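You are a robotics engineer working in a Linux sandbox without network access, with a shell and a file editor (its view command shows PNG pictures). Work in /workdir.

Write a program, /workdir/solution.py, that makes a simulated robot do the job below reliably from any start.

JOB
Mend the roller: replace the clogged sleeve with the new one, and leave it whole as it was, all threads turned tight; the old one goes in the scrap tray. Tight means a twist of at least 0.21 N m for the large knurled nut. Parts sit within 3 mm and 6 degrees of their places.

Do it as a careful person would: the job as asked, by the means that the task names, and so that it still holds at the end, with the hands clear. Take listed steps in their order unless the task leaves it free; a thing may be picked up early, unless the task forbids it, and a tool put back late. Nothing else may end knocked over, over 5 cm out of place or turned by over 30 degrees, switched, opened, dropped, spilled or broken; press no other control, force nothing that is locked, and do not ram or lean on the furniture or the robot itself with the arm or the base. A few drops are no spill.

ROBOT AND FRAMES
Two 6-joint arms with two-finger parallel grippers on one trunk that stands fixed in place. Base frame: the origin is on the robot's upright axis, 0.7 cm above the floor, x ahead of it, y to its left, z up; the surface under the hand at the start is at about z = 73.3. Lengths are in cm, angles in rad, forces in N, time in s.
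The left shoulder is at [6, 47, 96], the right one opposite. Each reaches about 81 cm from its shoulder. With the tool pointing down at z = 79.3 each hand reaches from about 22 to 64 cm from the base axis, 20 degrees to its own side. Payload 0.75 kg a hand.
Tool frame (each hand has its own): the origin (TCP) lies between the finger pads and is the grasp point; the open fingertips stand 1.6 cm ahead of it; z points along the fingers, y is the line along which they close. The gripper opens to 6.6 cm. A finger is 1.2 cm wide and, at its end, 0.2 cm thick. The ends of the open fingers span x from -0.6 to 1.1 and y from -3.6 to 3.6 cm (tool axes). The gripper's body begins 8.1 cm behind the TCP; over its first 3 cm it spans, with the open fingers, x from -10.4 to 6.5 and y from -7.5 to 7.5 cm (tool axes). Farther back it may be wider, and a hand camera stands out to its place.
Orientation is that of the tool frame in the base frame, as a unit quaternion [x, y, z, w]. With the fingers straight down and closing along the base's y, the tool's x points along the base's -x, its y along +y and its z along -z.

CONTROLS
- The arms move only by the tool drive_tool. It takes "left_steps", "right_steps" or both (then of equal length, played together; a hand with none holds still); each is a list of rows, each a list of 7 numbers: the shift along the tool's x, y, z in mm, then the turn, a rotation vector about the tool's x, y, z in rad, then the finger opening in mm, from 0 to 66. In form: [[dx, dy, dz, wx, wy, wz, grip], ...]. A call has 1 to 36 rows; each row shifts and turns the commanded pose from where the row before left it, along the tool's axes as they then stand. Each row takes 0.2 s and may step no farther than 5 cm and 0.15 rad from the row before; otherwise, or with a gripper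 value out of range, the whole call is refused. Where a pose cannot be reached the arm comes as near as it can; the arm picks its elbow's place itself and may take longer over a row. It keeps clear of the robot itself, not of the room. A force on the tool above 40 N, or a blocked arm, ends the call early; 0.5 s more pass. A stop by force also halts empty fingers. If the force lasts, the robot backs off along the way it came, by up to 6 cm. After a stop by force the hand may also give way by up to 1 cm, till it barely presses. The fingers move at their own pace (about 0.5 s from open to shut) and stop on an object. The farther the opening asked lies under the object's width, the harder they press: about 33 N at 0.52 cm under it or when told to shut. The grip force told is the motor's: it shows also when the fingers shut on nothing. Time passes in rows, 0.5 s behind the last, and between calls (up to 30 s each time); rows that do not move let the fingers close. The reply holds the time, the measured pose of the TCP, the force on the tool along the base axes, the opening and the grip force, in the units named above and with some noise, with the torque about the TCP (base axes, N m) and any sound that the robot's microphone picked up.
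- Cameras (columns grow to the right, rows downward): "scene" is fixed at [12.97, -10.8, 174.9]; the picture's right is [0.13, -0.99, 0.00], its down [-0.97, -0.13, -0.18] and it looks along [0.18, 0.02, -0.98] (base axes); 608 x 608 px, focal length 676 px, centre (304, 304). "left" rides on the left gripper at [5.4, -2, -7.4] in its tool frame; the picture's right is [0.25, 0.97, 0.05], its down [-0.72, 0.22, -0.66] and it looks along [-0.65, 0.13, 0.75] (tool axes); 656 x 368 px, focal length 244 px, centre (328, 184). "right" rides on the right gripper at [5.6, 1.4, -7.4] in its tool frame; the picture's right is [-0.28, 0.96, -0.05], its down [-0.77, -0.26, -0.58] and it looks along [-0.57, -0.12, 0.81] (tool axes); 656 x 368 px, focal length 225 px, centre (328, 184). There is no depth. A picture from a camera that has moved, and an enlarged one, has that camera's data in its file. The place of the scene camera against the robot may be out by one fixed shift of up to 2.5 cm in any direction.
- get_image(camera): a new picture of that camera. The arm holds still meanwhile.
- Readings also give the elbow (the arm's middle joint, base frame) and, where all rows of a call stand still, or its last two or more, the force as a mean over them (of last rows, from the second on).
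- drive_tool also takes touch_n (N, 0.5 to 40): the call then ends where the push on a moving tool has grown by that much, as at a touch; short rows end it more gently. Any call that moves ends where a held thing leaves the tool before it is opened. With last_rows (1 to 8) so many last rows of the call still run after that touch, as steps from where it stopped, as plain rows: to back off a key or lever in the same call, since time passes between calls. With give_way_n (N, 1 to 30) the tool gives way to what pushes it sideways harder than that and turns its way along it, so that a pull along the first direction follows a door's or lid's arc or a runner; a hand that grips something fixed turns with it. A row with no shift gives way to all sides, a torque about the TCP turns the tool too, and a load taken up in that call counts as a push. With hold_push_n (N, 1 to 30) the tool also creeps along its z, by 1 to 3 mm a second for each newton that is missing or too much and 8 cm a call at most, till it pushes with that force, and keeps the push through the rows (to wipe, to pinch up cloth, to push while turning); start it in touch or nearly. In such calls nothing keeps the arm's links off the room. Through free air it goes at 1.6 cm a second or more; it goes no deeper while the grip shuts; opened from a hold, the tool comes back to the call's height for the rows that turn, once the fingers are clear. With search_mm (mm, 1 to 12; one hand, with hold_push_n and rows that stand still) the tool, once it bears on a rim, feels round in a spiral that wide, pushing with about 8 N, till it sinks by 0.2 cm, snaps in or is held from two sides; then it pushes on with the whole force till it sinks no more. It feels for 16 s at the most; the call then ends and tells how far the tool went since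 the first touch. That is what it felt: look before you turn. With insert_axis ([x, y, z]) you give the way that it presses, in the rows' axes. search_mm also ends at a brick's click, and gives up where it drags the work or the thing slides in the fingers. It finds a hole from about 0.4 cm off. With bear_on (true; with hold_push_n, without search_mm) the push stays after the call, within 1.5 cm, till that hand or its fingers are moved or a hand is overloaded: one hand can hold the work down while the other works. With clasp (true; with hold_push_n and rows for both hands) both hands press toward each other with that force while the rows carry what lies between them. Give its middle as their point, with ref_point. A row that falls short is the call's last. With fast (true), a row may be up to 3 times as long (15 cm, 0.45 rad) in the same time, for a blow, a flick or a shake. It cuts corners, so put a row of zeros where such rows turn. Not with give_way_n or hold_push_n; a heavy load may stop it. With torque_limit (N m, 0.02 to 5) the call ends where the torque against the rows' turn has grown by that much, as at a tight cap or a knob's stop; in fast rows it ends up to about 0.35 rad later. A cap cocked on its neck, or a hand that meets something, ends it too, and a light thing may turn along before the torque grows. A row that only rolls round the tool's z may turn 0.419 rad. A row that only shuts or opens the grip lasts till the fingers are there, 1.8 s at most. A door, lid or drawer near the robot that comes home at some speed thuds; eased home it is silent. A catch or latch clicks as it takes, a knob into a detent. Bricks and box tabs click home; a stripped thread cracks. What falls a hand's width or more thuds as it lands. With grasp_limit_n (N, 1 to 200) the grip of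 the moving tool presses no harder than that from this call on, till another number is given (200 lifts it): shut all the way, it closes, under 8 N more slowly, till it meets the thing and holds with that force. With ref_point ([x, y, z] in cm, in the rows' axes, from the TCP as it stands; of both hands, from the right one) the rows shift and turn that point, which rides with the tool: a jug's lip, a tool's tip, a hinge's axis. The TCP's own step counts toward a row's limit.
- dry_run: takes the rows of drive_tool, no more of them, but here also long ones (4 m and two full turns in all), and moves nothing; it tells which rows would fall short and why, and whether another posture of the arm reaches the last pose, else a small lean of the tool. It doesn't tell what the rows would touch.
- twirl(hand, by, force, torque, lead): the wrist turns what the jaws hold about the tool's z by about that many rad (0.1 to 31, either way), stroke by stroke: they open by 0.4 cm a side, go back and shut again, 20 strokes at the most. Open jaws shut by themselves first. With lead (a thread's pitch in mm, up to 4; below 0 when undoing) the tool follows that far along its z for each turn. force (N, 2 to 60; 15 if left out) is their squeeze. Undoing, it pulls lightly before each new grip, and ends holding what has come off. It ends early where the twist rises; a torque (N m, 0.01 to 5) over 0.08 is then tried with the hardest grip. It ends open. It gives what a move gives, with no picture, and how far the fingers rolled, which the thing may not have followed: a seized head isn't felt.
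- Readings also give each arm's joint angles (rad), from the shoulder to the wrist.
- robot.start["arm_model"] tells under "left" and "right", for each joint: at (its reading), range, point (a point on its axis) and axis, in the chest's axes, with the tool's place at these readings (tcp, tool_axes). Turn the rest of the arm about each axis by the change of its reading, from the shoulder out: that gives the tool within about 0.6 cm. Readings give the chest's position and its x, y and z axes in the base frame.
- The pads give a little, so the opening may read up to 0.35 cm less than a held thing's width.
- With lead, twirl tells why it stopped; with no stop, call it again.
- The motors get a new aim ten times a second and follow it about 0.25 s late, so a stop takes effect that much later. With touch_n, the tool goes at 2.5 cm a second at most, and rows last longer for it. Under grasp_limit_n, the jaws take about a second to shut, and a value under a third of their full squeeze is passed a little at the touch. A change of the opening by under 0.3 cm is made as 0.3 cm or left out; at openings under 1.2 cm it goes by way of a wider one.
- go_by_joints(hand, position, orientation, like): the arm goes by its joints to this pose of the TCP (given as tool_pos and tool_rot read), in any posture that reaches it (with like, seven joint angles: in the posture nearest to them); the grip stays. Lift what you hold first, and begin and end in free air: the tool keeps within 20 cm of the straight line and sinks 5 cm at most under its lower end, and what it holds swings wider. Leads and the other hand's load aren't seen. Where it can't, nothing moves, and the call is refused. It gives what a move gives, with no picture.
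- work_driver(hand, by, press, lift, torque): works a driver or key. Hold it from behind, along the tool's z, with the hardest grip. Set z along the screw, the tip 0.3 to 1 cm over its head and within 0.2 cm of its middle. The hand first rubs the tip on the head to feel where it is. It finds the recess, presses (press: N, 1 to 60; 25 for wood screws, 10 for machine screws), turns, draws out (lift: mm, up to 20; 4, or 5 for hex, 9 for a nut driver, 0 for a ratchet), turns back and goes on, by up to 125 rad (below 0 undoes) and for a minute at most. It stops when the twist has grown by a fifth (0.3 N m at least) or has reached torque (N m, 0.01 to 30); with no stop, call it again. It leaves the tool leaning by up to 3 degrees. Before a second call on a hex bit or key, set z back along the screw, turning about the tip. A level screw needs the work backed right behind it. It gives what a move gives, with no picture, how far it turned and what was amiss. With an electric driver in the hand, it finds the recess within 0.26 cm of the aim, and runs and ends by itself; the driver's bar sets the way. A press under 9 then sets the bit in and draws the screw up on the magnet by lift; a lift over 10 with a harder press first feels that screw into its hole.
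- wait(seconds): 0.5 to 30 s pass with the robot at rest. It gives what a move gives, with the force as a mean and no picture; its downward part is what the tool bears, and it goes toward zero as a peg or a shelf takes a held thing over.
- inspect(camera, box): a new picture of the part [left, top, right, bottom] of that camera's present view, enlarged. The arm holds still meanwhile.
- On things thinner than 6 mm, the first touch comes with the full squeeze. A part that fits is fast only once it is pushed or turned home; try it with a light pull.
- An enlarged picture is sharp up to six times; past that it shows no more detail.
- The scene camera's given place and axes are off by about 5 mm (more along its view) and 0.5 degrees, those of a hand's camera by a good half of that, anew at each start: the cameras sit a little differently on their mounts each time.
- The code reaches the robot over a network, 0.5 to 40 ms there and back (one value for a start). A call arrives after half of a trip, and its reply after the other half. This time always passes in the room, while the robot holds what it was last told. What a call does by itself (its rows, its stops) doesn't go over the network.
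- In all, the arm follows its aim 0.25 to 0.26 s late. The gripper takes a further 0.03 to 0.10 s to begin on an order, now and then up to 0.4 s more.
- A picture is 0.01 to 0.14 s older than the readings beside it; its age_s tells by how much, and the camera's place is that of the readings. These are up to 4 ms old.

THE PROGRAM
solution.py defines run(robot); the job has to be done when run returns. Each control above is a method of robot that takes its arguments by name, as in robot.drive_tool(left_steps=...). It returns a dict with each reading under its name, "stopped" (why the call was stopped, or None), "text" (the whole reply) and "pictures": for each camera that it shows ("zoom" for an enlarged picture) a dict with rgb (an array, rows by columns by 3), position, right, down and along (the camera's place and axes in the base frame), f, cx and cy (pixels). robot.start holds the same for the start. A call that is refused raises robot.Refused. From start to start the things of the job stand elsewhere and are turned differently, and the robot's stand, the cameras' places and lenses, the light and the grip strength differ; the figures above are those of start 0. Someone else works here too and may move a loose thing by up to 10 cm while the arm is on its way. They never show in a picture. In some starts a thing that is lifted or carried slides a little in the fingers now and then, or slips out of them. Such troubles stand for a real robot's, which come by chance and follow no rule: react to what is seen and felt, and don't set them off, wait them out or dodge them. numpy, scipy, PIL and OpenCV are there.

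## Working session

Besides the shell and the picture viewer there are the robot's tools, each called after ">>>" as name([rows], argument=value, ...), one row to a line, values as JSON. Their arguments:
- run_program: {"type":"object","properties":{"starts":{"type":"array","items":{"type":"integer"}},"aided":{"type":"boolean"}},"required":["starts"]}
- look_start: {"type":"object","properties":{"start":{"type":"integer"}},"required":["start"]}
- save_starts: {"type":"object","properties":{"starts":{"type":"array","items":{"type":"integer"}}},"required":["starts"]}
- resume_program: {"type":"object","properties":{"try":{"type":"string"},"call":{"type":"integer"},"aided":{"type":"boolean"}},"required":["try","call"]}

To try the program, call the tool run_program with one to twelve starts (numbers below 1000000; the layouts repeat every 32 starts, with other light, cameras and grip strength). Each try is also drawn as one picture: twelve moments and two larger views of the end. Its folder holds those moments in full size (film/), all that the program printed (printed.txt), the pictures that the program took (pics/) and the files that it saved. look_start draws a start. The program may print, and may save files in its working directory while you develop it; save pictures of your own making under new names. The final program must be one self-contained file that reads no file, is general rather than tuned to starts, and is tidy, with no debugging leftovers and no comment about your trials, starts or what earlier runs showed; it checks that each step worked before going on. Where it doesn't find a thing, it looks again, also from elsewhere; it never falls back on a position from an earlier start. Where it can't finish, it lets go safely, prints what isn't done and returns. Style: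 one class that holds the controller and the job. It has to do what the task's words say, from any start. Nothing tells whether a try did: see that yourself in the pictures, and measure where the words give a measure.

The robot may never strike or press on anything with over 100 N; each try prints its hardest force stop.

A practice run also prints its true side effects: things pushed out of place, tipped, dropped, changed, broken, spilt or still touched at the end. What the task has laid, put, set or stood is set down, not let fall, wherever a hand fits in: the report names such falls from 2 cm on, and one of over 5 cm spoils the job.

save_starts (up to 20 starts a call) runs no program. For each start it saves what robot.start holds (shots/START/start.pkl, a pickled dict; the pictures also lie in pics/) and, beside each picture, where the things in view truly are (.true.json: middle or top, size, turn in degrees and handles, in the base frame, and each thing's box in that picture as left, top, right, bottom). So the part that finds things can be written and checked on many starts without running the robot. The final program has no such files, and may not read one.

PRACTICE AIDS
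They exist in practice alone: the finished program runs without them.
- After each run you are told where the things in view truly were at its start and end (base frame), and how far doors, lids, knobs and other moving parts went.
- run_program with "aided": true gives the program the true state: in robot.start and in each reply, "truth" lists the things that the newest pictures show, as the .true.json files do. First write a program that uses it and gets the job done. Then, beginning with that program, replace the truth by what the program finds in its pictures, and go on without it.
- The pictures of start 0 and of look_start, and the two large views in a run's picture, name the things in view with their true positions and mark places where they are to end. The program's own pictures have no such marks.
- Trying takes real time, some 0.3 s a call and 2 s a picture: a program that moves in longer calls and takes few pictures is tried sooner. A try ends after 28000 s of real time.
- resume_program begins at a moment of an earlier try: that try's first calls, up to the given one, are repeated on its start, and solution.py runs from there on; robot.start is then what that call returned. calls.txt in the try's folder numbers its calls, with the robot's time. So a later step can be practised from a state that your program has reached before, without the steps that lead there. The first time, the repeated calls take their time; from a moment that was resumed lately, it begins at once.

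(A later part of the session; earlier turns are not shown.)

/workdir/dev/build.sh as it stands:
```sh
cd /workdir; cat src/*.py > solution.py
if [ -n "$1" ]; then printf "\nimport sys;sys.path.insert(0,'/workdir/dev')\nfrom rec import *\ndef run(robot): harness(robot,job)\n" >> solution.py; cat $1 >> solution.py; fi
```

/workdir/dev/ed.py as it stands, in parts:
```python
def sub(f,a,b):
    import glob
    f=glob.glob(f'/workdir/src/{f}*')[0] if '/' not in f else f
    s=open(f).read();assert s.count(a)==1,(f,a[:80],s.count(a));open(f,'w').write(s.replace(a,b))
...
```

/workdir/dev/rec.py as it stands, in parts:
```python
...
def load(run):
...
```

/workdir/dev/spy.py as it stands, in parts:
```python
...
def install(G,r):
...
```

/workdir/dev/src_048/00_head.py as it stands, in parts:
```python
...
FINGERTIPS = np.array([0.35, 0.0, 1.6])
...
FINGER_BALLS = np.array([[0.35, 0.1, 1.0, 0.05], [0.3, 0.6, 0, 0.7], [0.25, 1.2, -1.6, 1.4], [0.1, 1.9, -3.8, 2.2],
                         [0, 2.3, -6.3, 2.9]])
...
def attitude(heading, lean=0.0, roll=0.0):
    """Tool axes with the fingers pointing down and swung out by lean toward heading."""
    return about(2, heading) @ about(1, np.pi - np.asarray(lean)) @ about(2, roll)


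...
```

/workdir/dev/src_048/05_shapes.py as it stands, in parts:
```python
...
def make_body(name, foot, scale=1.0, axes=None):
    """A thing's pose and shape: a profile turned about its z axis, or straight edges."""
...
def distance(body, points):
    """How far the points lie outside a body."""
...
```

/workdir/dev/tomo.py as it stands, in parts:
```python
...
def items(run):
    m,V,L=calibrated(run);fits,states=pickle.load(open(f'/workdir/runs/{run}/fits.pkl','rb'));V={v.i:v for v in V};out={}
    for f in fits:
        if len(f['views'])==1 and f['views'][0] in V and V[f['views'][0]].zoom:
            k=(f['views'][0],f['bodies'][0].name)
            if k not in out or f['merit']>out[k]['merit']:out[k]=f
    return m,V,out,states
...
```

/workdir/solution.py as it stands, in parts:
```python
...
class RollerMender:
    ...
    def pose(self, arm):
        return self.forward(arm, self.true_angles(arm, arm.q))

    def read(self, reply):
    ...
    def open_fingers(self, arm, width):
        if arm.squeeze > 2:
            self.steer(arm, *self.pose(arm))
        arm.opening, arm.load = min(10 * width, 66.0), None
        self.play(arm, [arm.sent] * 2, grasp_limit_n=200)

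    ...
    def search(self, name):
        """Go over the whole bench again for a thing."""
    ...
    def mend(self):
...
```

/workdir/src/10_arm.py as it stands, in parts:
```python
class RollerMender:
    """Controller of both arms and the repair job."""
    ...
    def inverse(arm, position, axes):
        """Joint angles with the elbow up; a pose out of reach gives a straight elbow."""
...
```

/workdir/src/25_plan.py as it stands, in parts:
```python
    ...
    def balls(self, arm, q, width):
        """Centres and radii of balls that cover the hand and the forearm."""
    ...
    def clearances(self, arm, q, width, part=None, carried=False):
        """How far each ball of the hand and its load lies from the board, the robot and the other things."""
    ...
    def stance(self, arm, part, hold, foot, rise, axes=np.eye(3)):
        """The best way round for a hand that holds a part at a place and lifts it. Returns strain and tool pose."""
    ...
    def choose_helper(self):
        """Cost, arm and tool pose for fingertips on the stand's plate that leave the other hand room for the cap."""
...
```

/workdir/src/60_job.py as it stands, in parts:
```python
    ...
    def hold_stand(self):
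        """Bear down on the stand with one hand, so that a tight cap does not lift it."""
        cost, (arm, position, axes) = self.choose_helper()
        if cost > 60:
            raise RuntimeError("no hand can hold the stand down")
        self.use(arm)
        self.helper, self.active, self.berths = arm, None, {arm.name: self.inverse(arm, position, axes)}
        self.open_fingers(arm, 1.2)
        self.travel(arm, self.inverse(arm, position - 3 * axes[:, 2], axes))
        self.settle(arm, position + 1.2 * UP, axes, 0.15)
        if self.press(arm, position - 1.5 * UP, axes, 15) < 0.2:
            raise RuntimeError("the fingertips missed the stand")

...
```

```bash
cd /workdir; cat src/05_shapes.py src/25_plan.py; cat dev/c24.py; cat dev/spy.py; cat dev/rec.py
```

```text
def map_points(cells, height):
    """Base frame points of cells of the bench's map, given as (column, row)."""
    return np.concatenate([MAP_CORNER + MAP_CELL * cells[..., ::-1], np.full_like(cells[..., :1], height)], -1)


def map_grid(height):
    return map_points(np.dstack(np.indices(MAP_SHAPE, float)[::-1]), height)


def make_body(name, foot, scale=1.0, axes=None):
    """A thing's pose and shape: a profile turned about its z axis, or straight edges."""
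    body = SimpleNamespace(name=name, foot=np.array(foot, float), size=np.full(3, scale), profile=None,
                           axes=np.eye(3) if axes is None else axes)
    if name in ROUND:
        body.profile, body.bore = np.array(ROUND[name][0], float), ROUND[name][1]
    elif name in RIMS:
        corners = np.array([[-1, -1, 1], [1, -1, 1], [1, 1, 1], [-1, 1, 1]]) * RIMS[name]
        body.edges = np.stack([corners, np.roll(corners, 1, 0)], 1) + [PLATE_OFFSET * (name == "stand"), 0, 0]
    return body


def extent(body):
    """Radius and height of a round body."""
    return body.size[2] * (np.zeros(2) if body.profile is None else body.profile.max(0))


def middle(body):
    return body.foot + body.axes[:, 2] * extent(body)[1] / 2


def stands(body):
    return body.axes[2, 2] > 0.9


def lowest(body):
    """Height of a round body's lowest point."""
    return body.foot[2] + body.size[2] * np.min(body.profile @ [-length(body.axes[:2, 2]), body.axes[2, 2]])


def inset(body, points):
    """How far the points lie inside a level rectangle, seen from above."""
    return np.min((RIMS[body.name] * body.size - np.abs((points - body.foot) @ body.axes))[..., :2], -1)


def distance(body, points):
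    """How far the points lie outside a body."""
    local = (points - body.foot) @ body.axes / body.size
    if body.profile is None:
        gaps = [np.abs(local - centre) - half for centre, half in BOXES[body.name]]
    else:
        radius, height = body.profile.max(0)
        gaps = [np.stack([length(local[..., :2]) - radius, np.abs(local[..., 2] - height / 2) - height / 2], -1)]
    return np.min([length(gap.clip(0)) + gap.max(-1).clip(None, 0) for gap in gaps], 0)


def outline(body, eye):
    """Points and tangents of a body's edges and of its silhouette as seen from the eye."""
    points, tangents = [], []
    if body.profile is None:
        edges = body.edges
    else:
        edges, eye = [], (eye - body.foot) @ body.axes / body.size
        for radius, height in [*body.profile, *((body.bore, end) for end in body.profile[[0, -1], 1] if body.bore)]:
            ring = about(2, np.linspace(0, 2 * np.pi, int(16 + 16 * radius), endpoint=False))
            points.append(radius * ring[..., 0] + height * UP)
            tangents.append(ring[..., 1])
        for (radius, height), (next_radius, next_height) in zip(body.profile, body.profile[1:]):
            at_eye = radius + (next_radius - radius) * (eye[2] - height) / max(next_height - height, 1e-3)
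            if next_height - height > 0.3 and abs(at_eye) < length(eye[:2]):
                grazing = np.arctan2(eye[1], eye[0]) + np.array([-1, 1]) * np.arccos(at_eye / length(eye[:2]))
                edges += [(radius * way + height * UP, next_radius * way + next_height * UP)
                          for way in about(2, grazing)[..., 0]]
    for first, last in edges:
        points.append(np.linspace(first, last, int(min(9 + 3 * length(last - first), 36)))[2:-2])
        tangents.append(np.tile(unit(last - first), (len(points[-1]), 1)))
    return body.foot + (np.vstack(points) * body.size) @ body.axes.T, np.vstack(tangents) @ body.axes.T


def hides(body, points, eye):
    """Which of the points a round body hides from the eye."""
    points, eye = ((each - body.foot) @ body.axes / body.size for each in (points, eye))
    radius, height = body.profile.max(0)
    ways = unit(eye - points)
    nearest = np.sum((height / 2 * UP - points) * ways, 1)
    steps = (nearest[:, None] + np.hypot(radius, height / 2) * np.linspace(-1, 1, 31)).clip(0.12, None)
    probes = points[:, None] + steps[..., None] * ways[:, None]
    off_axis = np.hypot(probes[..., 0], probes[..., 1])
    wall = np.interp(probes[..., 2], body.profile[:, 1], body.profile[:, 0], left=0, right=0)
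    return np.any((off_axis > body.bore) & (off_axis < wall - 0.01) & (steps < length(eye - points)[:, None]), 1)


    # ------------------------------------------------------------------ planning

    def balls(self, arm, q, width):
        """Centres and radii of balls that cover the hand and the forearm."""
        fingers = [(FINGER_BALLS + [0, width / 2, 0, 0]) * [1, side, 1, 1] for side in (1, -1)]
        hand = np.vstack([*fingers, HAND_BALLS])
        position, axes = self.forward(arm, q)
        centres = position[..., None, :] + hand[:, :3] @ np.swapaxes(axes, -1, -2)
        forearm = (about(2, q[..., 0]) @ about(1, q[..., 1] + q[..., 2]))[..., None, :, 2]
        behind = centres[..., -1:, :] - np.array([[6], [12], [18], [24]]) * forearm
        return np.concatenate([centres, behind], -2), np.r_[hand[:, 3], [4.5] * 4]

    def clearances(self, arm, q, width, part=None, carried=False):
        """How far each ball of the hand and its load lies from the board, the robot and the other things."""
        centres, radii = self.balls(arm, q, width)
        if carried:
            radius, height = extent(part)
            position, axes = self.forward(arm, q)
            spine = arm.hold[0] + np.linspace(0, height, 4)[:, None] * arm.hold[1][:, 2]
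            centres = np.concatenate([centres, position[..., None, :] + spine @ np.swapaxes(axes, -1, -2)], -2)
            radii = np.r_[radii, [radius] * 4]
        other = self.arms[arm is self.arms[0]]
        other_centres, other_radii = self.balls(other, self.berths.get(other.name, self.rest_pose(other)), other.width)
        beyond = centres[..., ::2] - DECK_EDGE
        gaps = [centres[..., 2] - self.board, length(beyond.clip(0)) + beyond.max(-1).clip(None, 0),
                np.min(length(centres[..., None, :] - other_centres[::2]) - other_radii[::2] - 3, -1),
                *(distance(body, centres) for body in self.things.values() if body is not part)]
        return np.min(gaps, 0) - radii

    def strain(self, arm, q):
        """How near postures come to the arm's limits."""
        position, axes = self.forward(arm, q)
        wrist = position - arm.tool * axes[..., 2] - arm.shoulder
        joints = 15 * (np.minimum(q - arm.limits[:, 0], arm.limits[:, 1] - q) - 0.1)
        singular = np.stack([REACH - length(wrist), length(wrist[..., :2]) / 3 - 6, (wrist[..., 0] - 6) / 2,
                             10 * (q[..., 4] - 0.25), 5 * (1.25 - np.abs(q[..., 3]))], -1)
        return nearness(joints) + nearness(singular) + 0.5 * q[..., 3] ** 2 + 0.1 * q[..., 5] ** 2

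    @staticmethod
    def hold_of(part, lean, roll=0.0, across=FINGERTIPS[0]):
        """A part's foot and axes in the axes of a tool that grips it with the given lean."""
        height, ahead = GRIPS[part.name]
        axes = attitude(0.0, lean, roll).T
        return np.array([across, 0, ahead]) - axes[:, 2] * height * part.size[2], axes

    def stance(self, arm, part, hold, foot, rise, axes=np.eye(3)):
        """The best way round for a hand that holds a part at a place and lifts it. Returns strain and tool pose."""
        tool_axes = axes @ about(2, np.linspace(0, 2 * np.pi, 48, endpoint=False)) @ hold[1].T
        positions = foot - tool_axes @ hold[0]
        offsets = -self.stand_off(part) * tool_axes[..., 2], 0, rise / 2 * UP, rise * UP
        q = self.inverse(arm, np.array([positions + offset for offset in offsets]), tool_axes)
        strains = self.strain(arm, q)
        in_reach = strains.max(0) < 1000
        strains[:, in_reach] += nearness(self.clearances(arm, q[:, in_reach], self.gape(part), part))
        best = strains.max(0).argmin()
        return strains[:, best].max(), positions[best], tool_axes[best]

    @staticmethod
    def gape(part):
        return min(2 * extent(part)[0] + 1.6, 6.6)

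    @staticmethod
    def stand_off(part):
        return 3.2 + 0.3 * extent(part)[1]

    def choose_grip(self, part, goal=None):
        """Cost and best grip, as arm and hold, for a part; goal tells what a grip costs where the part is to go."""
        if stands(part):
            slant, angles = 0.4 * ("sleeve" in part.name), product(np.arange(0, 1.25, 0.1), [0])
        elif goal:
            slant, angles = 0.7, product(np.arange(0.1, 1.65, 0.05), [0, np.pi])
        else:
            slant, angles = np.pi / 2, product(np.arange(0.94, 2.4, 0.1), [0, np.pi])
        grips, costs = [], []
        for (lean, roll), arm in product(angles, [arm for arm in self.arms if arm.name not in self.berths]):
            hold = self.hold_of(part, lean, roll)
            strain = self.stance(arm, part, hold, *self.whereabouts(part))[0]
            change = 2 * max(self.setbacks[part.name] - 1, 0) * self.random.uniform()  # vary a grip that keeps failing
            grips.append((arm, hold))
            costs.append(strain + 3 * (lean - slant) ** 2 + 0.1 * (arm is not self.active) + change)
        return cheapest(grips, costs, lambda grip: goal(*grip) if goal else 0)

    def choose_helper(self):
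        """Cost, arm and tool pose for fingertips on the stand's plate that leave the other hand room for the cap."""
        stand = self.things["stand"]
        poses, costs = [], []
        for arm, x, y, lean in product(self.arms, (-2.7, 0, 3, 5, 7), (-3, 3), np.arange(0.4, 1.25, 0.1)):
            spot = make_body("spot", stand.foot + stand.axes @ (stand.size * [x, y, 0.8]))
            strain, *pose = self.stance(arm, spot, (FINGERTIPS, attitude(0.0, lean).T), spot.foot, 1.5)
            poses.append((arm, *pose))
            costs.append(strain + 0.3 * x)

        def hindrance(pose):
            trial = copy(self)
            trial.berths = {pose[0].name: self.inverse(*pose)}
            return trial.choose_grip(self.things["cap"])[0]

        return cheapest(poses, costs, hindrance)

    def crowding(self, part, radius):
        """How ill each free place suits a part: near things, far from the axle, close to the robot or far from it."""
        room = np.min([distance(body, self.spots + UP / 2) for body in self.things.values() if body is not part], 0)
        reach = np.min([length((self.spots - arm.shoulder)[:, :2]) for arm in self.arms], 0)
        costs = (np.exp(radius + 2 - room) + 0.02 * length((self.spots - self.things["axle"].foot)[:, :2])
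                 + np.exp(26 - self.spots[:, 0]) + np.exp((reach - REACH - 7) / 2))
        return costs - costs.min()

    def choose_spot(self, arm, part, hold):
        """Cost and place of the best free spot for standing a part that is so held."""
        return cheapest(self.spots, self.crowding(part, extent(part)[0]),
                        lambda spot: self.stance(arm, part, hold, spot, 5)[0])

    def choose_bed(self, arm):
        """Foot, rise and axes for laying the load on its side so that a hand can then take it and stand it up."""
        part = arm.load
        radius, height = extent(part)
        grips = [(other, self.hold_of(part, 0.8, roll)) for other, roll in product(self.arms, (0, np.pi))]
        later = [self.choose_spot(other, part, hold)[0] for other, hold in grips]

        def strain(bed):
            now = self.stance(arm, part, arm.hold, *bed)[0]
            if now > 15:
                return 100 * now
            return 3 * now + cheapest(grips, later, lambda grip: self.stance(grip[0], part, grip[1], *bed)[0])[0]

        ways = about(2, np.arange(0, 6.2, 0.39)) @ about(1, np.pi / 2)
        beds = [(spot + radius * UP - height / 2 * axes[:, 2], 4.5, axes) for spot, axes in product(self.spots, ways)]
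        return cheapest(beds, np.repeat(self.crowding(part, np.hypot(radius, height / 2)), len(ways)), strain, 8)[1]

    def route(self, arm, goal):
        """Joint angles along a curve that gives things a wide berth, with each step's length and clearance."""
        shares, powers = np.linspace(0, 1, 41)[:, None], np.arange(4)
        curve = [1, 3, 3, 1] * shares ** powers * (1 - shares) ** powers[::-1]
        knots = np.linspace(self.true_angles(arm, arm.q), goal, 4)
        for width, lift in ((0.8, 1), (0.4, 0), (0.2, 0)):
            tried = np.tile(knots, (50, 1, 1))
            upward = lift * np.array([0, -1, 0.3, 0, 0.5, 0])
            detours = self.random.normal(upward, [0.3, 0.5, 0.5, 0.1, 0.4, 0], (50, 2, 6))
            tried[:, 1:3] += np.linspace(0, width, 50)[:, None, None] * detours
            q = curve @ tried
            steps = length(np.diff(self.balls(arm, q, arm.width)[0], axis=1)).max(-1)
            room = self.clearances(arm, q[:, 1:], arm.width, arm.load, bool(arm.load))
            costs = 0.1 + self.strain(arm, q[:, 1:]) + nearness(room) + 3 * np.exp(-0.7 * room.min(-1))
            best = np.sum(costs * steps, 1).argmin()
            knots = tried[best]
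        return q[best, 1:], steps[best], room[best].min(-1)

    def travel(self, arm, goal):
        """Go to joint angles through free air; near things in short hops, as the joints trail in long ones."""
        q, steps, room = self.route(arm, goal)
        progress = np.cumsum(steps / np.clip(2.5 * room, 4, 22))
        for mark in np.linspace(0, progress[-1], 2 + int(progress[-1]))[1:-1]:
            self.hop(arm, q[np.searchsorted(progress, mark)])
        self.hop(arm, goal)

from off import *
R={int(f.split('start')[1][:-4])%32:f for f in sorted(glob.glob('sv/*.pkl'))}
for k in sorted(R)[int(sys.argv[1])::2]:
    m=RollerMender.__new__(RollerMender);vars(m).update(pickle.load(open(R[k],'rb')));m.berths={};m.helper=None;m.setbacks['cap']=1;t=time.time()
    c,(arm,p,a)=m.choose_helper();t=time.time()-t;st=m.things['stand'];q=m.inverse(arm,p,a);m.berths={arm.name:q};cap=m.things['cap'];arm.width=1.2
    c2,(w,h)=m.choose_grip(cap,lambda a,h:m.choose_spot(a,cap,h)[0]);_,p2,a2=m.stance(w,cap,h,*m.whereabouts(cap));q2=m.inverse(w,p2,a2)
    C,r=m.balls(arm,q,1.2);C2,r2=m.balls(w,q2,6.6);m.berths={}
    print(k,'%.1f'%c,arm.name,((p+a@FINGERTIPS-st.foot)@st.axes)[:2].round(),'lean %.1f'%np.arccos(-a[2,2]),q[3:],'room %.1f'%m.clearances(arm,q,1.2)[10:].min(),'| %.1f lean %.1f gap %.1f  %.0fs'%(c2,np.arccos(-a2[2,2]),(length(C[:,None]-C2)-r[:,None]-r2).min(),t),flush=True)
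import numpy as np,pickle,copy,types,os
def short(x):
    if isinstance(x,types.SimpleNamespace):return getattr(x,'name','view')
    if isinstance(x,np.ndarray):return str(x.round(2)) if x.ndim==1 and len(x)<7 else ''
    if isinstance(x,(float,np.floating)):return '%.2f'%x
    if isinstance(x,(list,tuple)):return '('+' '.join(filter(None,map(short,x[:3])))+')'
    if isinstance(x,dict):return str(x.get('stopped') or '')
    return '' if x is None else str(x)
def install(G,r):
    C=G['RollerMender'];depth=[0];r.fits=[];r.states={}
    def wrap(n,head=False,extra=None):
        if not hasattr(C,n):return
        f=getattr(C,n)
        def g(m,*a,**k):
            i=len(r.log);A=' '.join(filter(None,map(short,a)));pad=' '*depth[0]
            if head:print(f'{pad}>{n} {A} #{i} t{r.t}')
            pre=extra and extra(m,*a,**k)
            depth[0]+=1
            try:o=f(m,*a,**k)
            except Exception as e:print(f'{pad}{n} RAISED {e}');r.so.write(f'{n}: {e} #{len(r.log)-1}\n'*(depth[0]==1));isinstance(e,RuntimeError) or __import__('traceback').print_exc(file=__import__('sys').stdout);raise
            finally:depth[0]-=1
            if not head:print(f'{pad}{n} {A} ={short(o)} #{i}+{len(r.log)-i}',pre() if pre else '')
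            return o
        setattr(C,n,g)
    for n in 'look_over measure_roller park scrap put_on unscrew screw_on twist_home free_hand locate search recognise is_on_axle hold_stand release_stand push_home'.split():wrap(n,True)
    def pos(m,arm,p,axes,*a,**k):return lambda:'e%s F%s w%.2f'%(((m.pose(arm)[0]-p)*10).round(1),arm.force.round(0),arm.width)
    wrap('settle',extra=pos);wrap('press',extra=pos)
    wrap('shut_fingers',extra=lambda m,arm,*a:lambda:'w%.2f %.0fN'%(arm.width,arm.squeeze))
    wrap('roll',extra=lambda m,arm,*a,**k:lambda:'q%.2f T%.2f w%.2f'%(arm.q[5],arm.twist,arm.width))
    def hold(m,arm,*a,**k):
        h=arm.hold;return lambda:'d%s tilt%s'%(((arm.hold[0]-h[0])*10).round(1),np.degrees(G['turn_vector'](arm.hold[1]@h[1].T)).round(1))
    wrap('check_hold',extra=hold)
    def acc(m,merit,bodies,*a,**k):
        b=bodies[0];o=m.things.get(b.name);s='d%s'%((b.foot-o.foot)*10).round(1) if o else str(b.foot)
        return lambda:s+' s%.3f'%b.size[2]
    wrap('accept',extra=acc)
    for n in 'choose_grip choose_helper loosen_cap comes_up'.split():wrap(n)
    f=C.fit
    def fit(m,views,bodies,*a,**k):
        o=f(m,views,bodies,*a,**k)
        if len(views)<3 or len(a[0])>1 and len(views)<8:r.fits.append(dict(views=[getattr(v,'i',0) for v in views],bodies=[copy.copy(b) for b in bodies],things={n:copy.copy(b) for n,b in m.things.items()},merit=o))
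        return o
    C.fit=fit
    sn=C.snap
    def snap(m,*a,**k):
        v=sn(m,*a,**k);v.i=len(r.log)-1;r.cal=(m.table,[(x.flaws,x.camera_shift,x.camera_turn) for x in m.arms]);r.states[v.i]=dict(things={n:copy.copy(b) for n,b in m.things.items()},stack=list(m.stack),board=m.board,load=v.arm.load and v.arm.load.name);return v
    C.snap=snap
    r.keep={}
    def keep(m):
        r.keep[len(r.log)-1]=(r.t,pickle.dumps({k:v for k,v in vars(m).items() if k not in('robot','overview')}))
        r.keep['views']=[dict(vars(v),blurred={},arm=v.arm.name) for v in m.overview]
    ns=C.next_step
    def next_step(m):
        keep(m)
        try:return ns(m)
        except Exception:keep(m);raise
    C.next_step=next_step
def resume(m,r):
    import glob
    st=r.start
    for f in sorted(glob.glob('/workdir/runs/*/keep.pkl'))[::-1]:
        K=pickle.load(open(f,'rb'));V=K.pop('views',[])
        for i,(t,s) in K.items():
            if abs(t-st['t'])<25:
                v=pickle.loads(s)
                if all(np.abs(a.q-b.q).max()<0.01 for a,b in zip(v['arms'],m.arms)):vars(m).update(v);m.overview=[types.SimpleNamespace(**dict(w,arm=m.arms[w['arm']=='right'])) for w in V];print('resumed',f,i);return True
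    raise SystemExit('no state')
def again(C,r,run,i):
    L=pickle.load(open(f'/workdir/runs/{run}/log.pkl','rb'));r.start=L[0][2];r.log[0]=L[0];r.t=0;m=C(r)
    K=pickle.load(open(f'/workdir/runs/{run}/keep.pkl','rb'));V=K.pop('views');vars(m).update(pickle.loads(K[i][1]))
    m.overview=[types.SimpleNamespace(**dict(w,arm=m.arms[w['arm']=='right'])) for w in V];return m
import sys,pickle,time,traceback,numpy as np
np.set_printoptions(precision=2,suppress=True,linewidth=200)
class Rec:
    """wraps the robot, logs calls"""
    def __init__(s,robot):
        s._r=robot;s.start=robot.start;s.Refused=robot.Refused;s.log=[('start',{},robot.start)];s.truth={};s.note(robot.start)
    def note(s,d):
        if 't' in d:s.t=d['t']
        for t in d.get('truth') or []:
            n=t['name']
            if n=='blue end disc' and t['tilt']<20 and 78.5<t['centre'][2]<82.5: n='lower disc'
            s.truth[n]=dict(t,at=len(s.log))
    def __getattr__(s,n):
        f=getattr(s._r,n)
        def g(**k):
            d=f(**k);s.log.append((n,k,d));s.note(d)
            ex=[l for l in d['text'].split('\n') if not l.startswith(('t:','left_','right_','chest','stops so far')) and 'joints allow' not in l]
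            if ex and n not in('get_image','inspect'):print('      !',len(s.log)-1,d.get('t'),' | '.join(ex)[:260])
            return d
        return g
    def save(s):
        out=[]
        for i,(n,k,d) in enumerate(s.log):
            d=dict(d)
            if i and d.get('pictures'): d['pictures']={c:{a:b for a,b in p.items() if a!='rgb'} for c,p in d['pictures'].items()}
            out.append((n,k,d))
        pickle.dump(out,open('log.pkl','wb'))
        if 'cal' in vars(s):pickle.dump(s.cal,open('cal.pkl','wb'));pickle.dump((s.fits,s.states),open('fits.pkl','wb'));pickle.dump(s.keep,open('keep.pkl','wb'))
def harness(robot,job):
    so=sys.stdout;sys.stdout=open('out.txt','w',buffering=1);r=Rec(robot);r.so=so;t=time.time()
    try: job(r)
    except Exception: traceback.print_exc(file=sys.stdout);print('CRASH',file=so)
    finally: print('real %.0f s cpu %.0f rss %d'%(time.time()-t,time.process_time(),__import__('resource').getrusage(0).ru_maxrss/1024));r.save();sys.stdout=so
def load(run):
    import glob,cv2
    d=glob.glob(f'/workdir/runs/{run}')[0]
    L=pickle.load(open(d+'/log.pkl','rb'))
    F=sorted([f for f in glob.glob(d+'/pics/*.png') if not f.split('/')[-1].startswith('000')],key=lambda f:int(f.split('/')[-1].split('_')[0]))
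    P=[p for n,k,r in L[1:] for p in (r.get('pictures') or {}).values()]
    for p,f in zip(P[::-1],F[::-1]): p['rgb']=cv2.imread(f)[...,::-1].copy();p['file']=f
    return L
```

```bash
cd /workdir; export OMP_NUM_THREADS=1 OPENBLAS_NUM_THREADS=1; cat dev/off.py; cat > dev/c25.py <<'E'
from off import *
R={int(f.split('start')[1][:-4])%32:f for f in sorted(glob.glob('sv/*.pkl'))}
for k in [29,2,15,9,12,6,3,16,23]:
    m=RollerMender.__new__(RollerMender);vars(m).update(pickle.load(open(R[k],'rb')));m.berths={};m.helper=None;m.setbacks['cap']=1
    c,(arm,p,a)=m.choose_helper();st=m.things['stand'];q=m.inverse(arm,p,a)
    C,r=m.balls(arm,q,1.2)
    print(k,arm.name,st.foot.round(),'stand dir %.0f'%np.degrees(np.arctan2(st.axes[1,0],st.axes[0,0])),((p+a@FINGERTIPS-st.foot)@st.axes)[:2].round(),'z in stand',(a[:,2]@st.axes).round(2),
      {n:(int((distance(b,C)-r).argmin()),round(float((distance(b,C)-r).min()),1)) for n,b in m.things.items() if (distance(b,C)-r).min()<2},'board %.1f'%(C[10:,2]-r[10:]-m.board).min())
E
cd dev; python3 c25.py
```

```text
import pickle,types,glob,sys,time
sys.path.insert(0,'/workdir/dev')
from rec import load
exec(compile(''.join(open(f).read() for f in sorted(glob.glob('/workdir/src/*.py'))),'/workdir/solution.py','exec'))
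def truth(L,upto=None):
    T={}
    for n,k,d in L[:upto]:
        for t in d.get('truth') or []:
            nm=t['name']
            if nm=='blue end disc' and t['tilt']<20 and 78.5<t['centre'][2]<82.5: nm='lower disc'
            T[nm]=t
    return T
def views(run):
    L=load(run);m=RollerMender(types.SimpleNamespace(start=L[0][2]));V=[]
    for i,(n,k,d) in enumerate(L):
        if 'left_tool_pos' in d:m.read(d)
        if n in('get_image','inspect') and k['camera']!='scene':
            V.append(m.make_view(m.arms[k['camera']=='right'],next(iter(d['pictures'].values()))));V[-1].i=i;V[-1].zoom=n=='inspect'
    return m,V,L
def mont(ims,cols,fn='/workdir/dev/m.png',sc=1):
    h=max(i.shape[0] for i in ims);w=max(i.shape[1] for i in ims);W=np.zeros((h*-(-len(ims)//cols),w*cols,3),np.uint8)
    for k,i in enumerate(ims): W[h*(k//cols):,w*(k%cols):][:i.shape[0],:i.shape[1]]=i if i.ndim==3 else i[...,None]
    cv2.imwrite(fn,cv2.resize(W,None,fx=sc,fy=sc,interpolation=cv2.INTER_AREA)[...,::-1])
def gam(im,g=.55): return (255*(im/255.)**g).astype(np.uint8)
def calibrated(r):
    m,V,L=views(r);m.table,A=pickle.load(open(f'/workdir/runs/{r}/cal.pkl','rb'))
    for a,x in zip(m.arms,A):a.flaws,a.camera_shift,a.camera_turn=x
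    m.locate_views(V);return m,V,L
def draw(m,v,bodies,size=300,g=.7,crop=True,pad=1.25):
    P=m.outline_in_sight(v,bodies)[0]
    if len(P)<10:return None
    p=project(v,P);c=(p.min(0)+p.max(0))/2;k=size/(np.ptp(p,axis=0).max()*pad+10)
    M=np.array([[k,0,size/2-k*c[0]],[0,k,size/2-k*c[1]]]);im=cv2.warpAffine(gam(v.rgb,g),M,(size,size),flags=cv2.INTER_CUBIC)
    for x,y in np.rint(p*k+M[:,2]).astype(int):im[y,x]=(0,255,0)
    return im
def state(r,i):
    L=pickle.load(open(f'/workdir/runs/{r}/log.pkl','rb'));m=RollerMender(types.SimpleNamespace(start=L[0][2]));K=pickle.load(open(f'/workdir/runs/{r}/keep.pkl','rb'));V=K.pop('views')
    vars(m).update(pickle.loads(K[min(K,key=lambda k:abs(k-i))][1]));m.overview=[types.SimpleNamespace(**dict(w,arm=m.arms[w['arm']=='right'])) for w in V];return m
np.set_printoptions(precision=2,suppress=True,linewidth=200)
def survey_of(r):
    L=pickle.load(open(f'/workdir/runs/{r}/log.pkl','rb'));m=RollerMender(types.SimpleNamespace(start=L[0][2]));V=[]
    F=sorted([f for f in glob.glob(f'/workdir/runs/{r}/pics/*.png') if not f.split('/')[-1].startswith('000')],key=lambda f:int(f.split('/')[-1].split('_')[0]))
    m.table,A=pickle.load(open(f'/workdir/runs/{r}/cal.pkl','rb'));m.board=m.table+.9
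    for a,x in zip(m.arms,A):a.flaws,a.camera_shift,a.camera_turn=x
    for i,(n,k,d) in enumerate(L[:70]):
        if 'left_tool_pos' in d:m.read(d)
        if n=='get_image' and len(V)<16:
            p=dict(next(iter(d['pictures'].values())),rgb=cv2.imread(F[len(V)])[...,::-1]);V.append(m.make_view(m.arms[k['camera']=='right'],p))
    m.overview=V;return m,V,truth(L,60)
def pics_from(r,m,i,n):
    d='/workdir/runs/'+r;L=pickle.load(open(d+'/log.pkl','rb'));F=sorted([f for f in glob.glob(d+'/pics/*.png') if not f.split('/')[-1].startswith('000')],key=lambda f:int(f.split('/')[-1].split('_')[0]))
    I=[i for i,(n,k,x) in enumerate(L) if i for p in (x.get('pictures') or {})];file=dict(zip(I[::-1],F[::-1]));V=[]
    for j in range(i,len(L)):
        nm,k,x=L[j]
        if 'left_tool_pos' in x:m.read(x)
        if nm in('get_image','inspect'):
            V.append(m.make_view(m.arms[k['camera']=='right'],dict(next(iter(x['pictures'].values())),rgb=cv2.imread(file[j])[...,::-1])))
            if len(V)==n:break
    return V,truth(L,j+1)
import json
def layout(n):
    T={}
    for s in [n]+list(range(n%32,200,32)):
        for f in glob.glob(f'/workdir/shots/{s}/pics/*.true.json'):
            j=json.load(open(f));j=j if isinstance(j,list) else next(v for v in j.values() if isinstance(v,list))
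            for t in j:T.setdefault(t['name'],t)
    return T
def raw_survey(r,skip=0):
    d='/workdir/runs/'+r;n=int(r.split('start')[1])
    st=pickle.load(open(d+'/log.pkl','rb'))[0][2] if glob.glob(d+'/log.pkl') else pickle.load(open(f'/workdir/shots/{n}/start.pkl','rb'))
    m=RollerMender(types.SimpleNamespace(start=st));V=[]
    F=sorted([f for f in glob.glob(d+'/pics/*t.png') if not f.split('/')[-1].startswith('000')],key=lambda f:int(f.split('/')[-1].split('_')[0]))[skip:skip+16]
    for f in F:V.append(m.make_view(m.arms['right' in f],dict(json.load(open(f[:-3]+'json')),rgb=cv2.imread(f)[...,::-1])))
    m.survey=lambda s:V
    return m,V,layout(n)
29 right [39.  4. 76.] stand dir 91 [-3. -3.] z in stand [ 0.63  0.35 -0.7 ] {'old sleeve': (17, 1.1), 'disc': (17, 1.4), 'stand': (0, 0.4)} board 2.2
2 left [40.  2. 75.] stand dir 102 [-3.  3.] z in stand [ 0.04 -0.72 -0.7 ] {'lower disc': (2, 2.0), 'old sleeve': (17, 0.5), 'disc': (17, 0.9), 'nut': (17, 1.8), 'stand': (0, 0.4)} board 2.2
15 right [40. -1. 76.] stand dir 99 [-3. -3.] z in stand [ 0.67  0.26 -0.7 ] {'old sleeve': (17, 0.4), 'disc': (17, 0.9), 'stand': (0, 0.4)} board 2.2
9 left [41. -9. 75.] stand dir 94 [-3.  3.] z in stand [-0.35 -0.7  -0.62] {'lower disc': (2, 1.1), 'old sleeve': (17, 1.0), 'disc': (17, 1.4), 'stand': (0, 0.3)} board 1.1
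12 right [45. -8. 74.] stand dir 95 [-3. -3.] z in stand [ 0.65  0.3  -0.7 ] {'old sleeve': (17, 0.9), 'disc': (17, 1.2), 'stand': (0, 0.4)} board 2.2
6 left [36.  4. 75.] stand dir 87 [-3.  3.] z in stand [ 0.47 -0.54 -0.7 ] {'old sleeve': (17, 0.7), 'disc': (17, 1.2), 'stand': (0, 0.4)} board 2.2
3 left [41.  3. 76.] stand dir 95 [-3.  3.] z in stand [ 0.22 -0.68 -0.7 ] {'old sleeve': (17, 0.5), 'disc': (17, 1.0), 'stand': (0, 0.4), 'tray': (14, 1.9)} board 2.2
16 right [51. 14. 76.] stand dir 112 [-3.  3.] z in stand [ 0.19 -0.69 -0.7 ] {'old sleeve': (17, 0.3), 'disc': (17, 0.8), 'stand': (0, 0.3), 'new sleeve': (11, 0.9), 'tray': (14, 0.3)} board 2.3
23 right [44.  6. 75.] stand dir 96 [-3. -3.] z in stand [ 0.72  0.02 -0.7 ] {'lower disc': (2, 1.6), 'old sleeve': (17, 0.1), 'disc': (17, 0.6), 'bush': (17, 1.8), 'nut': (17, 1.7), 'stand': (0, 0.4), 'new sleeve': (20, 2.0)} board 2.2
```

```bash
cd /workdir; export OMP_NUM_THREADS=1 OPENBLAS_NUM_THREADS=1; cat dev/ed.py; cd dev; python3 - <<'E'
from ed import *
sub('25','''        for arm, x, y, lean in product(self.arms, (-2.7, 0, 3, 5, 7), (-3, 3), np.arange(0.4, 1.25, 0.1)):
            spot = make_body("spot", stand.foot + stand.axes @ (stand.size * [x, y, 0.8]))
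            strain, *pose = self.stance(arm, spot, (FINGERTIPS, attitude(0.0, lean).T), spot.foot, 1.5)
            poses.append((arm, *pose))
            costs.append(strain + 0.3 * x)
''','''        for arm, x, y, lean, roll in product(self.arms, (-2.5, 0, 4), (-3, 3), np.arange(0.5, 1.15, 0.1), (0, -1, 1)):
            spot = make_body("spot", stand.foot + stand.axes @ (stand.size * [x, y, 0.8]))
            strain, *pose = self.stance(arm, spot, (FINGERTIPS, attitude(0.0, lean, roll).T), spot.foot, 1.5)
            room = self.clearances(arm, self.inverse(arm, *pose), 1.2)[2 * len(FINGER_BALLS):].min()
            poses.append((arm, *pose))
            costs.append(strain + 0.2 * abs(x) + 4 * np.exp(-room))
''')
E
python3 c25.py; (python3 c24.py 0 > a.txt & python3 c24.py 1 > b.txt; wait; cat a.txt b.txt | sort -n)
```

```text
def sub(f,a,b):
    import glob
    f=glob.glob(f'/workdir/src/{f}*')[0] if '/' not in f else f
    s=open(f).read();assert s.count(a)==1,(f,a[:80],s.count(a));open(f,'w').write(s.replace(a,b))
def between(f,a,b,new):
    import glob
    f=glob.glob(f'/workdir/src/{f}*')[0];s=open(f).read();i=s.index(a);j=s.index(b,i);open(f,'w').write(s[:i]+new+s[j:])
29 right [39.  4. 76.] stand dir 91 [-2.  3.] z in stand [ 0.14 -0.55 -0.83] {'lower disc': (7, 1.3), 'old sleeve': (8, 0.7), 'stand': (0, 0.1)} board 4.8
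2 right [40.  2. 75.] stand dir 102 [-2.  3.] z in stand [ 0.1  -0.55 -0.83] {'lower disc': (8, 1.2), 'old sleeve': (8, 0.7), 'stand': (0, 0.1)} board 4.8
15 right [40. -1. 76.] stand dir 99 [4. 3.] z in stand [-0.2  -0.69 -0.7 ] {'old sleeve': (17, 1.2), 'disc': (17, 1.7), 'stand': (0, 0.4)} board 2.2
9 left [41. -9. 75.] stand dir 94 [4. 3.] z in stand [-0.05 -0.72 -0.7 ] {'old sleeve': (17, 1.3), 'disc': (17, 1.6), 'stand': (0, 0.4)} board 2.2
12 left [45. -8. 74.] stand dir 95 [4. 3.] z in stand [-0.16 -0.7  -0.7 ] {'old sleeve': (17, 1.5), 'disc': (17, 1.9), 'stand': (0, 0.4)} board 2.2
6 left [36.  4. 75.] stand dir 87 [ 4. -3.] z in stand [-0.39  0.6  -0.7 ] {'old sleeve': (17, 1.6), 'stand': (0, 0.4)} board 2.2
3 right [41.  3. 76.] stand dir 95 [-3.  3.] z in stand [ 0.1  -0.56 -0.83] {'lower disc': (8, 1.1), 'old sleeve': (8, 0.6), 'stand': (1, 0.1)} board 4.8
16 right [51. 14. 76.] stand dir 112 [-3.  3.] z in stand [ 0.28 -0.66 -0.7 ] {'lower disc': (7, 1.6), 'old sleeve': (7, 1.4), 'stand': (1, -0.3), 'new sleeve': (14, 1.3), 'tray': (10, 1.6)} board 3.0
23 right [44.  6. 75.] stand dir 96 [-3.  3.] z in stand [ 0.53 -0.2  -0.83] {'lower disc': (3, 1.1), 'old sleeve': (3, 0.6), 'stand': (6, 0.1)} board 4.8
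0 4.1 right [-2.  3.] lean 0.6 [-0.96  0.64  0.8 ] room 1.9 | 1.5 lean 0.2 gap 4.4  1s
1 3.9 right [-2.  3.] lean 0.6 [ 0.04  0.38 -1.06] room 1.7 | 2.9 lean 0.3 gap 3.7  1s
2 3.9 right [-2.  3.] lean 0.6 [-0.87  0.51  0.43] room 1.9 | 1.1 lean 0.2 gap 4.7  1s
3 4.2 right [-3.  3.] lean 0.6 [-0.8   0.66  0.48] room 1.7 | 1.0 lean 0.2 gap 5.4  1s
4 4.2 left [4. 3.] lean 0.8 [ 0.93  1.03 -1.77] room 1.2 | 0.8 lean 0.0 gap 4.3  1s
5 3.8 right [-3.  3.] lean 0.6 [0.18 0.44 0.72] room 1.8 | 0.6 lean 0.1 gap 5.5  1s
6 5.1 left [ 4. -3.] lean 0.8 [-0.7   1.53  2.21] room 1.5 | 0.9 lean 0.3 gap 5.5  1s
7 4.2 right [-2.  3.] lean 0.6 [-0.9   0.64  0.68] room 1.9 | 1.2 lean 0.3 gap 4.7  1s
8 4.2 right [-2.  3.] lean 0.6 [-0.88  0.63  0.62] room 1.8 | 1.1 lean 0.2 gap 5.2  1s
9 4.1 left [4. 3.] lean 0.8 [ 0.94  1.01 -1.78] room 1.3 | 0.6 lean 0.0 gap 4.4  1s
10 4.4 right [-3.  3.] lean 0.7 [-0.61  0.44 -0.14] room 2.5 | 0.7 lean 0.1 gap 7.3  1s
11 5.2 right [-3. -3.] lean 0.6 [ 0.75  0.88 -2.69] room 1.5 | 2.3 lean 0.1 gap 5.6  1s
12 4.0 left [4. 3.] lean 0.8 [ 1.01  0.83 -1.71] room 1.5 | 0.7 lean 0.1 gap 4.4  1s
13 4.6 right [-3.  3.] lean 0.6 [-0.67  0.49  0.06] room 1.5 | 1.0 lean 0.2 gap 6.1  1s
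14 4.3 right [-3.  3.] lean 0.6 [-0.57  0.54 -0.06] room 1.6 | 0.9 lean 0.2 gap 5.9  1s
15 4.7 right [4. 3.] lean 0.8 [-0.92  1.1   1.89] room 1.2 | 1.5 lean 0.3 gap 4.7  2s
16 7.1 right [-3.  3.] lean 0.8 [-0.36  0.39 -0.53] room 1.3 | 0.8 lean 0.2 gap 8.4  2s
17 4.5 right [-3.  3.] lean 0.6 [-0.67  1.02  0.55] room 1.6 | 0.7 lean 0.1 gap 6.3  1s
18 3.8 right [-2.  3.] lean 0.6 [-0.72  0.92  0.61] room 1.9 | 0.7 lean 0.1 gap 5.0  1s
19 4.3 right [-3.  3.] lean 0.6 [0.05 0.36 0.92] room 1.5 | 0.5 lean 0.1 gap 5.7  1s
20 4.5 right [-3.  3.] lean 0.6 [-0.79  0.77  0.6 ] room 1.6 | 0.9 lean 0.2 gap 6.1  1s
21 3.8 right [-2.  3.] lean 0.6 [-0.79  0.83  0.73] room 2.0 | 0.9 lean 0.2 gap 4.4  1s
22 3.6 right [-2.  3.] lean 0.6 [-0.67  0.99  0.49] room 1.8 | 0.8 lean 0.0 gap 4.1  2s
23 4.2 right [-3.  3.] lean 0.6 [0.6  0.44 0.08] room 1.7 | 0.7 lean 0.2 gap 5.6  1s
24 4.4 right [-3.  3.] lean 0.6 [-0.34  0.37 -0.5 ] room 1.5 | 10.8 lean 0.0 gap 4.7  1s
25 4.1 right [-3.  3.] lean 0.6 [-0.7   0.74  0.33] room 1.7 | 0.7 lean 0.1 gap 5.6  1s
26 4.7 right [-3.  3.] lean 0.6 [-0.84  0.71  0.65] room 1.5 | 1.0 lean 0.2 gap 6.0  1s
27 3.2 right [-2.  3.] lean 0.6 [0.19 0.37 0.73] room 2.2 | 0.7 lean 0.2 gap 3.5  1s
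28 4.6 right [-3.  3.] lean 0.6 [-0.83  0.64  0.52] room 1.6 | 1.2 lean 0.1 gap 6.0  1s
29 3.4 right [-2.  3.] lean 0.6 [-0.8   0.68  0.51] room 2.1 | 0.9 lean 0.1 gap 3.9  1s
30 4.6 right [-3.  3.] lean 0.6 [-0.87  0.64  0.61] room 1.6 | 1.1 lean 0.1 gap 6.2  1s
31 4.3 right [-3.  3.] lean 0.6 [-0.67  1.08  0.63] room 1.7 | 0.7 lean 0.2 gap 5.7  1s
```

```bash
cd /workdir/dev; python3 - <<'E'
from ed import *
sub('25','self.inverse(arm, *pose), 1.2)[2','self.inverse(arm, *pose), 0)[2')
sub('60','self.open_fingers(arm, 1.2)','self.open_fingers(arm, 0.0)')
E
cat > jc.py <<'E'
def job(r):
    import spy,os
    C=RollerMender
    def stop(m):raise SystemExit
    C.unscrew=stop
    st=C.steer
    def steer(m,arm,p,a,push=0.0,step=1.5):
        o=st(m,arm,p,a,push,step)
        if push>6:print('       pull',push,'z%.2f'%m.pose(arm)[0][2],arm.force,'helper',m.helper and (m.helper.force,m.pose(m.helper)[0]))
        return o
    C.steer=steer
    spy.install(globals(),r)
    m=C(r)
    import re
    print(os.getcwd())
    m.setbacks['cap']=int(not re.search('start(157|162|143|73|44|102)$',os.getcwd()))
    try:m.mend()
    except SystemExit:print('CAP PARKED',m.troubles,file=r.so)
E
sh build.sh dev/jc.py; cd ..; python3 -c "import ast;ast.parse(open('solution.py').read())"
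```

```text
(no output)
```

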